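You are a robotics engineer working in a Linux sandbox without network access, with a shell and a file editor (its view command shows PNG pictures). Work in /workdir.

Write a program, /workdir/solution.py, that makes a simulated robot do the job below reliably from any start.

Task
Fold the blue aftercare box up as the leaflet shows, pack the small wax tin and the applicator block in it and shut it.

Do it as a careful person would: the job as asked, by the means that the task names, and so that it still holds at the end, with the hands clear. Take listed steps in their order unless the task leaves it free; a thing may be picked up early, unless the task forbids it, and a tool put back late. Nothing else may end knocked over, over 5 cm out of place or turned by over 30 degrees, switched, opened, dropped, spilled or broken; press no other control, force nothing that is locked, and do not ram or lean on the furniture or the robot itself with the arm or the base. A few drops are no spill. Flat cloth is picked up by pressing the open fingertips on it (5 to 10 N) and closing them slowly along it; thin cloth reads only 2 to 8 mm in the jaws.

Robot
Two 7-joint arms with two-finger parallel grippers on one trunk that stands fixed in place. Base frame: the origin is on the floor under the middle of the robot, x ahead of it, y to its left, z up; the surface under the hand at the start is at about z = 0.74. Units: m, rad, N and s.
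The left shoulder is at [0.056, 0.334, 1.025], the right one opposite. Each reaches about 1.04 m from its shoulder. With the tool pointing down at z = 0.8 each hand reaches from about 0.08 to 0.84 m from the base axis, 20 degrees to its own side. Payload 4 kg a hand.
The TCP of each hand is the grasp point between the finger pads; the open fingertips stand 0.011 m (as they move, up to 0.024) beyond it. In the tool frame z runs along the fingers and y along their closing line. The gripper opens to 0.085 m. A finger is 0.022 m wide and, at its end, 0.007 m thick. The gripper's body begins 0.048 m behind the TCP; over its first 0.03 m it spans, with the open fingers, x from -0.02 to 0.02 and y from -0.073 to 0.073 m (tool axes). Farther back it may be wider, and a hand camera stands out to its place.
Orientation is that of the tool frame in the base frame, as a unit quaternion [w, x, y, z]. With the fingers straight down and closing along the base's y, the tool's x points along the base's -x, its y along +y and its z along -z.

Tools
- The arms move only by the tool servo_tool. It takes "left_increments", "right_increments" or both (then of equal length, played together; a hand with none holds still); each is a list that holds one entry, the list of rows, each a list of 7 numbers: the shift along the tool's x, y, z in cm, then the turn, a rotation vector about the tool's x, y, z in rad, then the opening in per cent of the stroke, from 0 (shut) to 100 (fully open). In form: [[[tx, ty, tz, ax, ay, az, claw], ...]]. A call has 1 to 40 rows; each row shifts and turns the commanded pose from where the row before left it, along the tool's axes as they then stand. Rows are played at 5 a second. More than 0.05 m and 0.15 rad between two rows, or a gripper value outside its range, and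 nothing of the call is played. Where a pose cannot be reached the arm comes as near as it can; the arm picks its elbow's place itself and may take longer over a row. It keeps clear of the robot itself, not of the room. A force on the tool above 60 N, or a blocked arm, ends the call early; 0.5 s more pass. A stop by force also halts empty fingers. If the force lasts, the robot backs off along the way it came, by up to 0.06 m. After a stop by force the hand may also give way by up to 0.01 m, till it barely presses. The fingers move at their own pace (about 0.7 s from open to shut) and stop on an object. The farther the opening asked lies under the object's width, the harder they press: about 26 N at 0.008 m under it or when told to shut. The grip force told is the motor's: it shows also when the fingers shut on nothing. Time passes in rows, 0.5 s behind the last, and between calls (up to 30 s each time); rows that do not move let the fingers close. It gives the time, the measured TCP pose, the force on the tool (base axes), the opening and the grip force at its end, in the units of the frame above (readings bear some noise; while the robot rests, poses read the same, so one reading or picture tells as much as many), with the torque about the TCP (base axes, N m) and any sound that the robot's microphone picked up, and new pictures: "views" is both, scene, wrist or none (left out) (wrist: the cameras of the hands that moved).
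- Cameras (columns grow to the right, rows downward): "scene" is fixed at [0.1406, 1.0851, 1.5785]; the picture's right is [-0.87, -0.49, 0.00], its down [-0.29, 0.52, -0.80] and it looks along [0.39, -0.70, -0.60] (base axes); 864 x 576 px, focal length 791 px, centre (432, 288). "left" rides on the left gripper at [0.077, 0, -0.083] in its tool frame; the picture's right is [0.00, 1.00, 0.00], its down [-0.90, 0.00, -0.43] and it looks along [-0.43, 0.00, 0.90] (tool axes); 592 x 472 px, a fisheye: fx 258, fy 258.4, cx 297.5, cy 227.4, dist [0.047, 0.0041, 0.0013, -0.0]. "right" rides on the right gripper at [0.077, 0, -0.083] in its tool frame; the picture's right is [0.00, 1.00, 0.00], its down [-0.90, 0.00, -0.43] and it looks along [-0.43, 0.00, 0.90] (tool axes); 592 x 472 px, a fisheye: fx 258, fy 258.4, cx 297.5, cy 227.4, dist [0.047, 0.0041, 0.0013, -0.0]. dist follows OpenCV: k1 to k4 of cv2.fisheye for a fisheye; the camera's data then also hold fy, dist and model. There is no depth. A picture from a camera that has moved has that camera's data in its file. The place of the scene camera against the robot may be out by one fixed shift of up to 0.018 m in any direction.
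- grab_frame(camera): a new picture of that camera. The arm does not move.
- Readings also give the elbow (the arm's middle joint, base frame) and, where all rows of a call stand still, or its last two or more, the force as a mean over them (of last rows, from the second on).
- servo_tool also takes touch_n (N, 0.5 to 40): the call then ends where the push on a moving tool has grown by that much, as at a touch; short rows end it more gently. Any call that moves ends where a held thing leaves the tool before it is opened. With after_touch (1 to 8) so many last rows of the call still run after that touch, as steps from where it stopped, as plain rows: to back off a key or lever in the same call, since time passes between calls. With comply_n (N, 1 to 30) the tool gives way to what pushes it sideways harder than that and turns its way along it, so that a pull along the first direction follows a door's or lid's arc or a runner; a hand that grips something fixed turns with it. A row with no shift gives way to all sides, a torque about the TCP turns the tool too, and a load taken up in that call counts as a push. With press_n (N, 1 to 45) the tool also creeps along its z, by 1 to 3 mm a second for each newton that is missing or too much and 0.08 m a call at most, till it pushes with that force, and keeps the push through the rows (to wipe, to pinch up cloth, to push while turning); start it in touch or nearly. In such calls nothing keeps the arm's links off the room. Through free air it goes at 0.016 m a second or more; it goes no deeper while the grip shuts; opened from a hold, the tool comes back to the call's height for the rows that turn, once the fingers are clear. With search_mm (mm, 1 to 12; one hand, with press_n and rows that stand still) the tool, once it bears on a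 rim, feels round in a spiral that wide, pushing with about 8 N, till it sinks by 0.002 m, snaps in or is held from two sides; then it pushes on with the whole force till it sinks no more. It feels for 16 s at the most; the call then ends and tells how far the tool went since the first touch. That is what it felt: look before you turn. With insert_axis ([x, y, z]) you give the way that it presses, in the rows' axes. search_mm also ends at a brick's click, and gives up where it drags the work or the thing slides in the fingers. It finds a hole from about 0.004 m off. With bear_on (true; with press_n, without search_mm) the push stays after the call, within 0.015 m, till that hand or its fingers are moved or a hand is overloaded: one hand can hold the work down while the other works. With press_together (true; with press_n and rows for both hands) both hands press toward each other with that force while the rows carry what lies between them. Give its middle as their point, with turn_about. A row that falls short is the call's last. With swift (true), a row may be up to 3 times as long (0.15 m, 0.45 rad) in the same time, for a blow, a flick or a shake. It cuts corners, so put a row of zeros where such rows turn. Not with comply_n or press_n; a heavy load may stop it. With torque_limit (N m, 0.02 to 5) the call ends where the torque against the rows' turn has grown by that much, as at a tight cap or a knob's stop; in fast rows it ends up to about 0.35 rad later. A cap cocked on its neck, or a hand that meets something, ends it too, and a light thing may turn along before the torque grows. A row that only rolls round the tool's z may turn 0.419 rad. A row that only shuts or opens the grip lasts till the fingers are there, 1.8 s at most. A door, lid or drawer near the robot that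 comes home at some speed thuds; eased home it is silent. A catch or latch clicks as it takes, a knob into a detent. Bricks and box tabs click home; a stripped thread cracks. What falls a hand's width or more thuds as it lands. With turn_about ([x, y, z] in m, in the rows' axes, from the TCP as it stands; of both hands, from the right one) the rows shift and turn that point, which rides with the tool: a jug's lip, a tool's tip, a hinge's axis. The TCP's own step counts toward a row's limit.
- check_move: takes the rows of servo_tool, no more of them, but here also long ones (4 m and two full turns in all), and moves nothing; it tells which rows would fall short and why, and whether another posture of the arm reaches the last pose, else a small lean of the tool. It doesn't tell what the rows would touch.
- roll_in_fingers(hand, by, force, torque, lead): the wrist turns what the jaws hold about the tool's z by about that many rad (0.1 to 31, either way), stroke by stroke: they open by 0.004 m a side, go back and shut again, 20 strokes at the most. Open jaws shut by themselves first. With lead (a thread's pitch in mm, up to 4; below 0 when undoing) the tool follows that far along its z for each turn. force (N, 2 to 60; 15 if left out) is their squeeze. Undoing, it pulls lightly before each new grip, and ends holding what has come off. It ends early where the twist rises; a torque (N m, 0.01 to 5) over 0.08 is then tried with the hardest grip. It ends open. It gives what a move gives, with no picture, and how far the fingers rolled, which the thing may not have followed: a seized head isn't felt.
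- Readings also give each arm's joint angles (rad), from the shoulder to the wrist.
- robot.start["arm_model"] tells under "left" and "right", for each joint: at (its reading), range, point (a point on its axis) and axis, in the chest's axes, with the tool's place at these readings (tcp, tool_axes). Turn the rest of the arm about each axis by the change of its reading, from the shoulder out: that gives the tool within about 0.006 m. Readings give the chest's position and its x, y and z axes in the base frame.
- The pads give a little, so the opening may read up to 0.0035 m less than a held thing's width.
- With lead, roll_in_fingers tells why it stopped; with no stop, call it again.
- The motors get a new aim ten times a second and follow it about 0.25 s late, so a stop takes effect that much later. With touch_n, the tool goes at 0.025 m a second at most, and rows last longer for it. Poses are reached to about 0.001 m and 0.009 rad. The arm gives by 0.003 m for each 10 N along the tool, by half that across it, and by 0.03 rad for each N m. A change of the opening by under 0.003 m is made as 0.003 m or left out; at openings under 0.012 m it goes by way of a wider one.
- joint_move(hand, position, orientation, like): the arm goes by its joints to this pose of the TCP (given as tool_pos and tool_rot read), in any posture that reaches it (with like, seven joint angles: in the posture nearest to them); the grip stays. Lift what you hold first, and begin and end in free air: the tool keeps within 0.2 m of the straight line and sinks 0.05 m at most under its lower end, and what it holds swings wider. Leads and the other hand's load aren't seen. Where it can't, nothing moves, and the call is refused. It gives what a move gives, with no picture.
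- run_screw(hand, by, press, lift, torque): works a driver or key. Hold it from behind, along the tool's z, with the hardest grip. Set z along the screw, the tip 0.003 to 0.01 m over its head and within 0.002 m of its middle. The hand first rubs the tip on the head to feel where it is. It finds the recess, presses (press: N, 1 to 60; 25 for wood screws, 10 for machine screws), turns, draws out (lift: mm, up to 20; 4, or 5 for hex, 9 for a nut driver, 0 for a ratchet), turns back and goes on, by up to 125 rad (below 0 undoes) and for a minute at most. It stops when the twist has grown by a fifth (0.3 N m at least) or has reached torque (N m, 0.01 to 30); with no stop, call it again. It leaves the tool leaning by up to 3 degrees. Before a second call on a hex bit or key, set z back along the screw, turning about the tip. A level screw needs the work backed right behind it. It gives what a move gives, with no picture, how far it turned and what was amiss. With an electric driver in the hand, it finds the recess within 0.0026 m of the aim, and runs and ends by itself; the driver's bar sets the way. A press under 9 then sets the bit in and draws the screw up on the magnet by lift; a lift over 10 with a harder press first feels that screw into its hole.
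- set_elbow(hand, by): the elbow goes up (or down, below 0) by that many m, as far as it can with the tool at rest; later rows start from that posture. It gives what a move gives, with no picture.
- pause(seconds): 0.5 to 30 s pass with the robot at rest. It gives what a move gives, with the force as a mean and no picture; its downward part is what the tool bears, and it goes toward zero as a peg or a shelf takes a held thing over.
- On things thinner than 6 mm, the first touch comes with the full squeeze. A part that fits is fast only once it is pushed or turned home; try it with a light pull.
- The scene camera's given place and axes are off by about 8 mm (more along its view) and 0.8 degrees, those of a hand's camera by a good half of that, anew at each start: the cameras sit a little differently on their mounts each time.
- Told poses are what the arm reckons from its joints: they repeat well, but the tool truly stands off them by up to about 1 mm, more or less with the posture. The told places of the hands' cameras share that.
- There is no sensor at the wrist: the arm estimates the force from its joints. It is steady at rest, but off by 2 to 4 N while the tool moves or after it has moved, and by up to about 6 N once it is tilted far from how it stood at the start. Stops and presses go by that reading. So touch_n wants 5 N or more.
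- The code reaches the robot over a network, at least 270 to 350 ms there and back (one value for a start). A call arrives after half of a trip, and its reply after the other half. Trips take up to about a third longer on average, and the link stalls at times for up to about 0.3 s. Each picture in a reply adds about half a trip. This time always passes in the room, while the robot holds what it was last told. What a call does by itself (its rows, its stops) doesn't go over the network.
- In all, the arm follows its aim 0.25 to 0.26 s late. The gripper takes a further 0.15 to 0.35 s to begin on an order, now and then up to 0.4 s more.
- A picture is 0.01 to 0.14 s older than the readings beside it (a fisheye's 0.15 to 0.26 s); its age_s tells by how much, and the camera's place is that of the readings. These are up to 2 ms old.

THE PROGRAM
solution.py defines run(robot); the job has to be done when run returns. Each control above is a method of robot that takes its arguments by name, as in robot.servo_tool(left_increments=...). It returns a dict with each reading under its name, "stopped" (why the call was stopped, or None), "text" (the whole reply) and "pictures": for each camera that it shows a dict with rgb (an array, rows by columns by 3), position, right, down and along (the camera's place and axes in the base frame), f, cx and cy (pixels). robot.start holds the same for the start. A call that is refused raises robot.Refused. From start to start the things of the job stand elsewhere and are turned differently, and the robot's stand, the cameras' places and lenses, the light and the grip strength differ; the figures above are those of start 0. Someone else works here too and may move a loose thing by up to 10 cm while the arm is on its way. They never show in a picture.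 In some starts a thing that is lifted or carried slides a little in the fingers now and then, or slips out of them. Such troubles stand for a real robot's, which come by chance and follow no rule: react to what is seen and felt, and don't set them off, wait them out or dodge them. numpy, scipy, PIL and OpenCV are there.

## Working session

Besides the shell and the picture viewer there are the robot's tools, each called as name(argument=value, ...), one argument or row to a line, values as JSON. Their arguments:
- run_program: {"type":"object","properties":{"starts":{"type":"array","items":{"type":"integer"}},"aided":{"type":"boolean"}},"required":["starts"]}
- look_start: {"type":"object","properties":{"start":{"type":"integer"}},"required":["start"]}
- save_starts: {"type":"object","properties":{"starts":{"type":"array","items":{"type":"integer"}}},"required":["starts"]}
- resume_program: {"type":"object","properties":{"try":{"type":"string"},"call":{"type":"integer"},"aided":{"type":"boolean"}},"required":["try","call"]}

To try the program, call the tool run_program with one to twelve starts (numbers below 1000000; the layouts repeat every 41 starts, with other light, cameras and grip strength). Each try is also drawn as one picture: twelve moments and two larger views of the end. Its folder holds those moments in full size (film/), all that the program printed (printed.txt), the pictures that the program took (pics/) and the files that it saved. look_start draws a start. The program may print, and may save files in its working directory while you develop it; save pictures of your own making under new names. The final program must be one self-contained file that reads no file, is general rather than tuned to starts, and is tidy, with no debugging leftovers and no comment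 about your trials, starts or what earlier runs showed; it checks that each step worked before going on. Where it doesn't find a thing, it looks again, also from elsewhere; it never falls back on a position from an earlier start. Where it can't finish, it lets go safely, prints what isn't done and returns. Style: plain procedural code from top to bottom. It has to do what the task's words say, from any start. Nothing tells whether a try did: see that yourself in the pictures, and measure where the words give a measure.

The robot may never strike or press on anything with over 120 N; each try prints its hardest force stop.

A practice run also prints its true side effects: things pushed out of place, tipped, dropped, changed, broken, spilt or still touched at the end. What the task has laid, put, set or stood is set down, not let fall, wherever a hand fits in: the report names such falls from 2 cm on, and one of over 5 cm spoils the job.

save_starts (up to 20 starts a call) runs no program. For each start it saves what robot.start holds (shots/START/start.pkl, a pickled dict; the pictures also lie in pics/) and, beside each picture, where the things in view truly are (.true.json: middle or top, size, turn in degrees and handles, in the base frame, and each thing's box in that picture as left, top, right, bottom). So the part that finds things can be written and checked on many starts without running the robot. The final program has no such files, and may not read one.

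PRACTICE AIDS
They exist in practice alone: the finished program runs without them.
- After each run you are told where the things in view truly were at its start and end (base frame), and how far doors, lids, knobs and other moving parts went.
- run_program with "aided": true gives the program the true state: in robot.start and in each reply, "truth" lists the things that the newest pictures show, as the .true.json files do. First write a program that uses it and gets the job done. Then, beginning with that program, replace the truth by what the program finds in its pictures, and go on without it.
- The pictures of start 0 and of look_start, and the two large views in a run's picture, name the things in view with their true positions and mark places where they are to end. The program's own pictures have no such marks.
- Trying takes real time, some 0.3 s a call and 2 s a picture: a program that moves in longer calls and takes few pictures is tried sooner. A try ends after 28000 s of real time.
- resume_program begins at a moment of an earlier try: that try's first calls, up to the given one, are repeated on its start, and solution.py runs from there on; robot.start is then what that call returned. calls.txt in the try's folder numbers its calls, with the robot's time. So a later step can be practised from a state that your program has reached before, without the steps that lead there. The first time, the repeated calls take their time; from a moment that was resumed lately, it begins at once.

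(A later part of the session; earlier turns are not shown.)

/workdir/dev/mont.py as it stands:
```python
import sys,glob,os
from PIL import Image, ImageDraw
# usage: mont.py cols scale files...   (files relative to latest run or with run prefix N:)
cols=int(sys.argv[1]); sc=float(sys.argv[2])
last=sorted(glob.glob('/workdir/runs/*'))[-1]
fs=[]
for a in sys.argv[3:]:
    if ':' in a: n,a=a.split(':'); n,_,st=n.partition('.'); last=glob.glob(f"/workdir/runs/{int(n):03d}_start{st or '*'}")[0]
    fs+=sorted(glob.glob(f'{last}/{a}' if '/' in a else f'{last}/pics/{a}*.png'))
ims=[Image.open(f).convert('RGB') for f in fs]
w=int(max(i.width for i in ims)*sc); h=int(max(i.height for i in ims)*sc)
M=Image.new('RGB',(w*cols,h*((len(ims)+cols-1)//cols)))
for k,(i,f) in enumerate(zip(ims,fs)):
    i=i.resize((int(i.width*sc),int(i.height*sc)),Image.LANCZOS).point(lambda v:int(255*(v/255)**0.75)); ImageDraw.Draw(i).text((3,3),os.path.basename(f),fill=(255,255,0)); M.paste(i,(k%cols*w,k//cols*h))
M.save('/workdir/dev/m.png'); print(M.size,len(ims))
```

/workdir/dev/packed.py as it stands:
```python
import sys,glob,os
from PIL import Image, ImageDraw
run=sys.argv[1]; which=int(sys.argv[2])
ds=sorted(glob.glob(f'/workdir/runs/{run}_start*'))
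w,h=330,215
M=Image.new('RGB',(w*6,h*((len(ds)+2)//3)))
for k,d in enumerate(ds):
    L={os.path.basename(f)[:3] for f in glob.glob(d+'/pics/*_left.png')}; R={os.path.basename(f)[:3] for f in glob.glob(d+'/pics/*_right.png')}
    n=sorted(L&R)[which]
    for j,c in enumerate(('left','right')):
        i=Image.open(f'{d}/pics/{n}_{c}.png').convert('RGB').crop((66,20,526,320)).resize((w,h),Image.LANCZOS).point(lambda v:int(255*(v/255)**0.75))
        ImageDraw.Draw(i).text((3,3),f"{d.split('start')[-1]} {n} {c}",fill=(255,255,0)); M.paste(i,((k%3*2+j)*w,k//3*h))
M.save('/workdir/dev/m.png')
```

```bash
cd /workdir && cp -r src dev/src_v5 && cp solution.py dev/final_v5.py && python3 dev/packed.py 110 -2 && cp dev/m.png dev/m1.png && python3 dev/packed.py 110 -1 && cp dev/m.png dev/m2.png; for s in 6812 2090 8224 9475; do echo $s; ls runs/110_start$s/pics/*.png | xargs -n1 basename | sed 's/.png//' | tail -30 | tr '\n' ' '; echo; done; md5sum solution.py runs/110_start2090/solution.py; grep -nE 'open\(|pickle|truth|import os' solution.py; python3 -m pyflakes solution.py 2>&1 | head
```

```text
6812
166_left 170_left 170_right 175_left 175_right 184_left 184_right 186_right 188_right 189_right 192_right 204_left 204_right 206_right 207_right 208_right 211_right 215_right 217_left 217_right 219_right 220_right 221_right 225_right 228_right 230_left 230_right 239_right 248_left 248_right 
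2090
165_right 181_left 185_left 185_right 190_left 190_right 200_left 200_right 202_right 203_right 204_right 207_right 211_right 213_left 213_right 215_right 216_right 217_right 229_left 229_right 231_right 232_right 234_right 237_right 240_right 242_left 242_right 251_right 260_left 260_right 
8224
172_right 177_left 177_right 187_left 187_right 189_right 190_right 191_right 203_left 203_right 205_right 207_right 208_right 210_right 213_right 216_right 218_left 218_right 221_right 222_right 227_right 228_right 229_right 232_right 236_right 238_left 238_right 247_right 255_left 255_right 
9475
170_left 170_right 175_left 175_right 184_left 184_right 187_right 188_right 189_right 192_right 196_right 198_left 198_right 200_right 201_right 214_left 214_right 216_right 218_right 219_right 225_right 226_right 227_right 230_right 233_right 236_left 236_right 244_right 253_left 253_right 
3dfb09273dd257c474bd281de0227447  solution.py
3dfb09273dd257c474bd281de0227447  runs/110_start2090/solution.py
python3.13: No module named pyflakes
```

View /workdir/dev/m1.png

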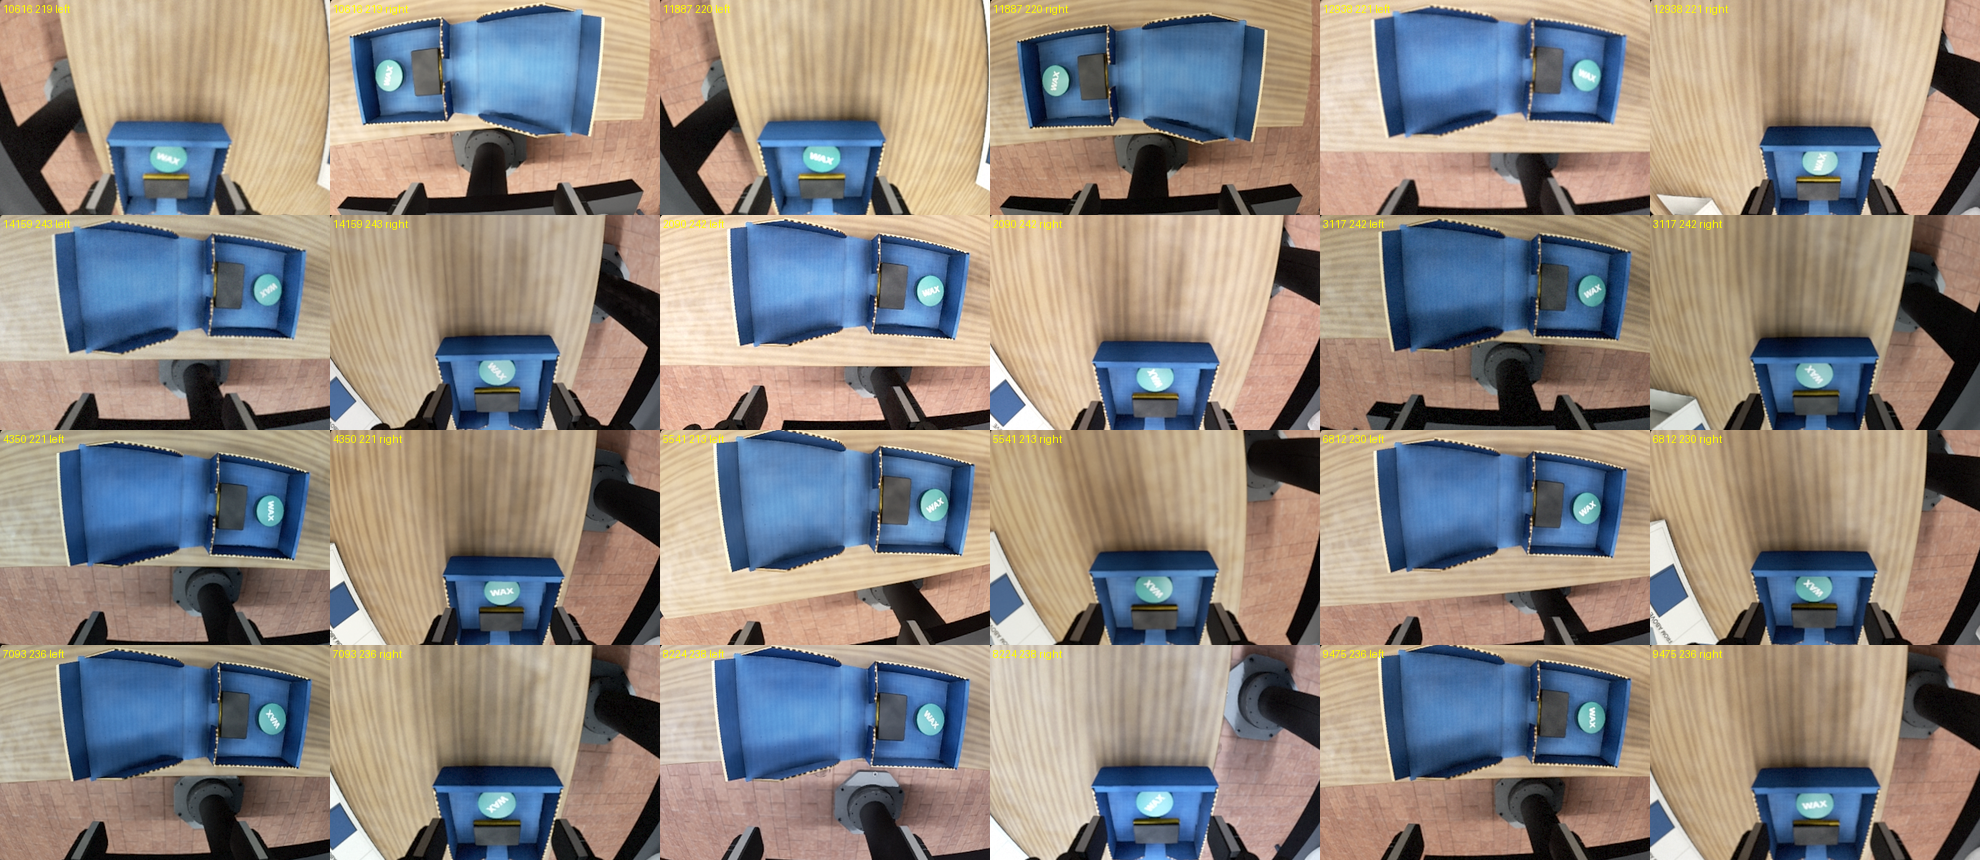

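View /workdir/dev/m2.png

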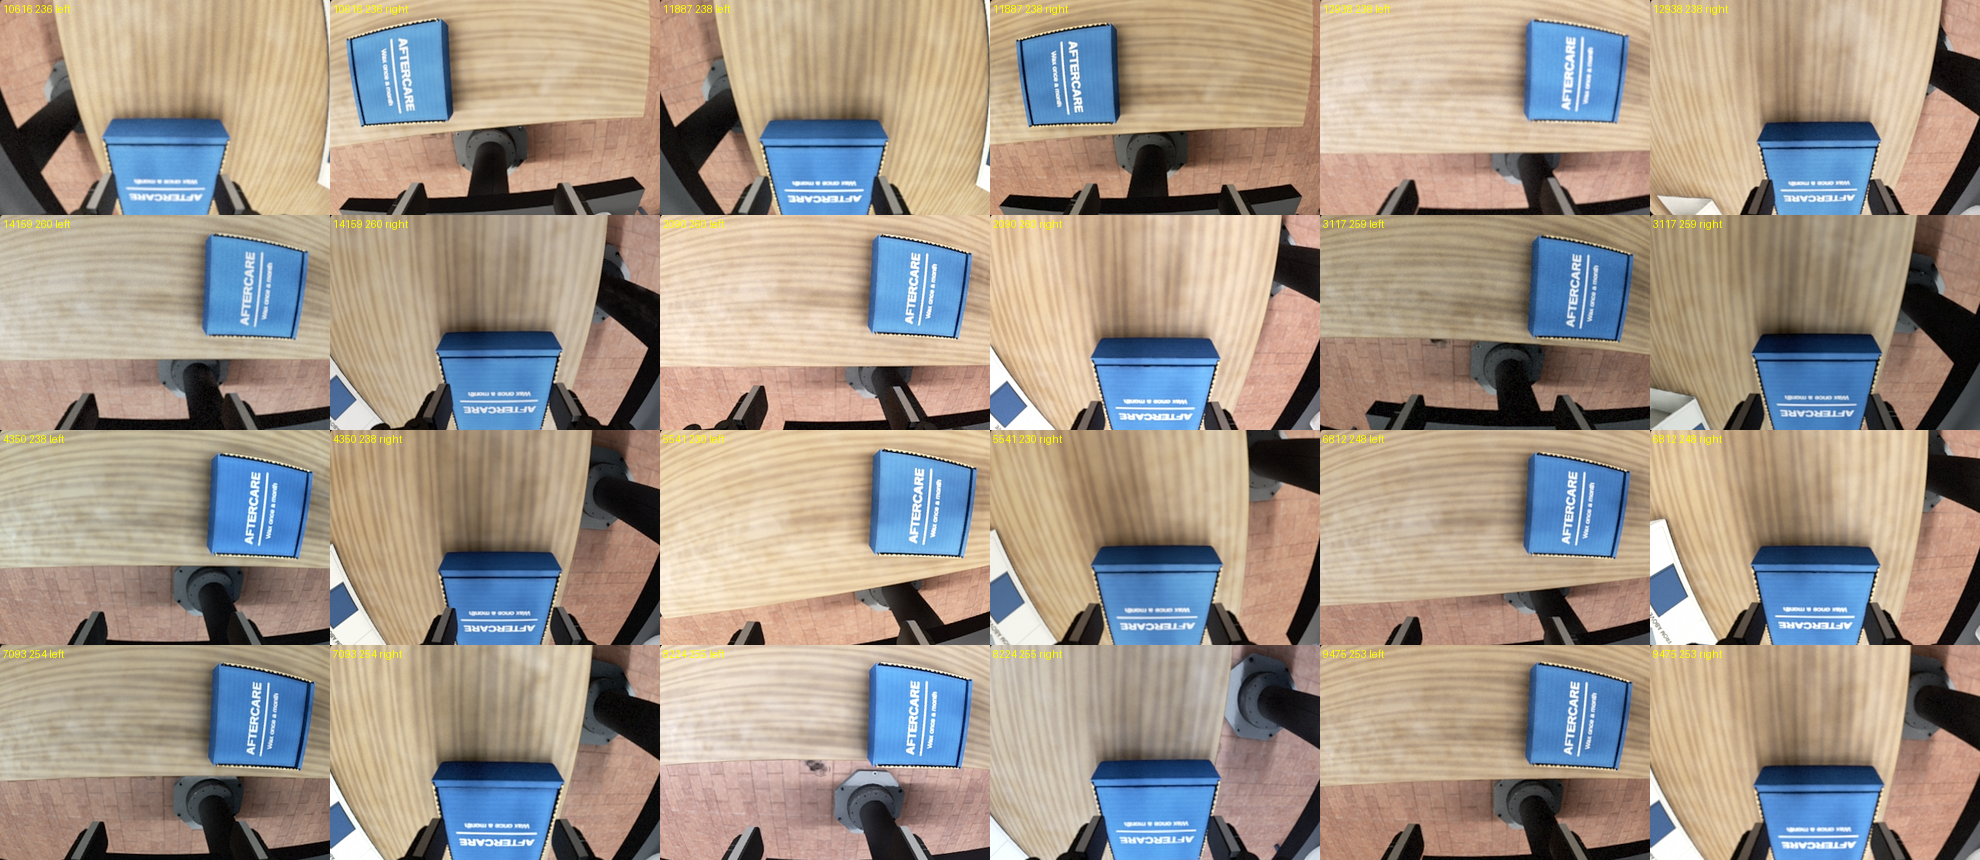

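```bash
cd /workdir && python3 dev/mont.py 6 0.52 110.6812:184_left 192_right 204_left 110.2090:215_right 216_right 217_right 110.8224:189_right 190_right 191_right 110.9475:200_right 201_right 216_right
```

```text
(1842, 490) 12
```

View /workdir/dev/m.png

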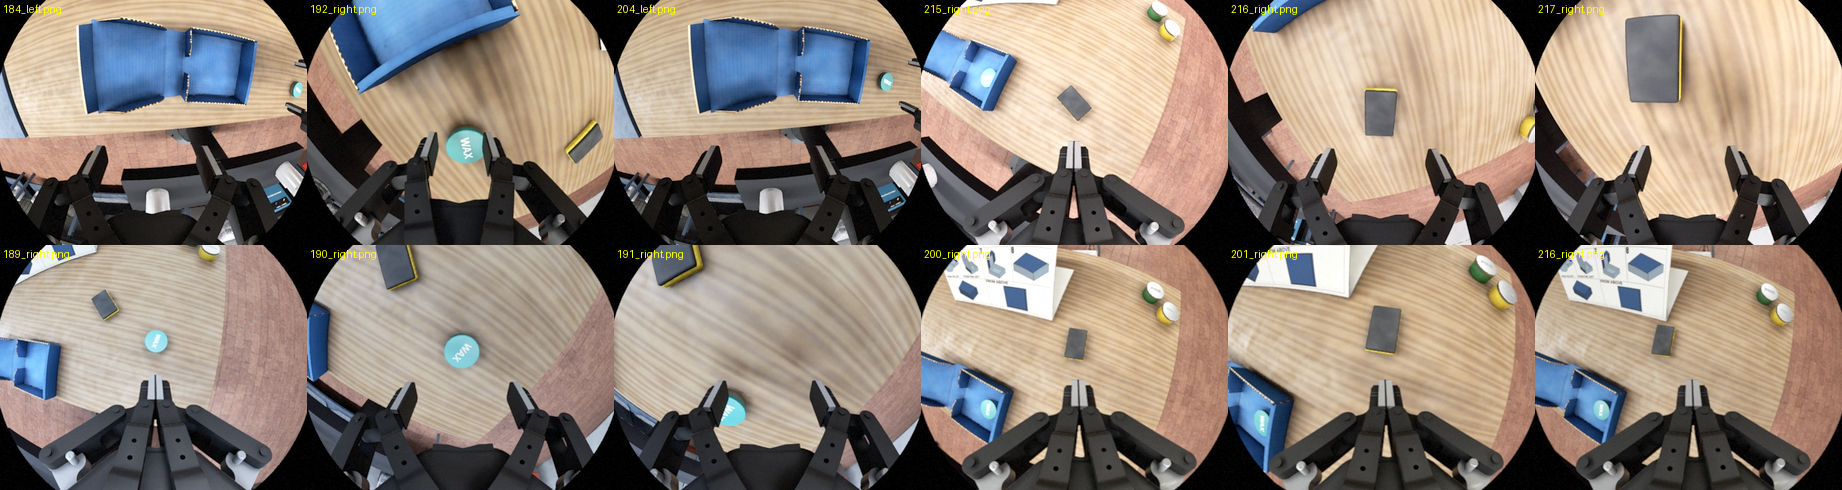

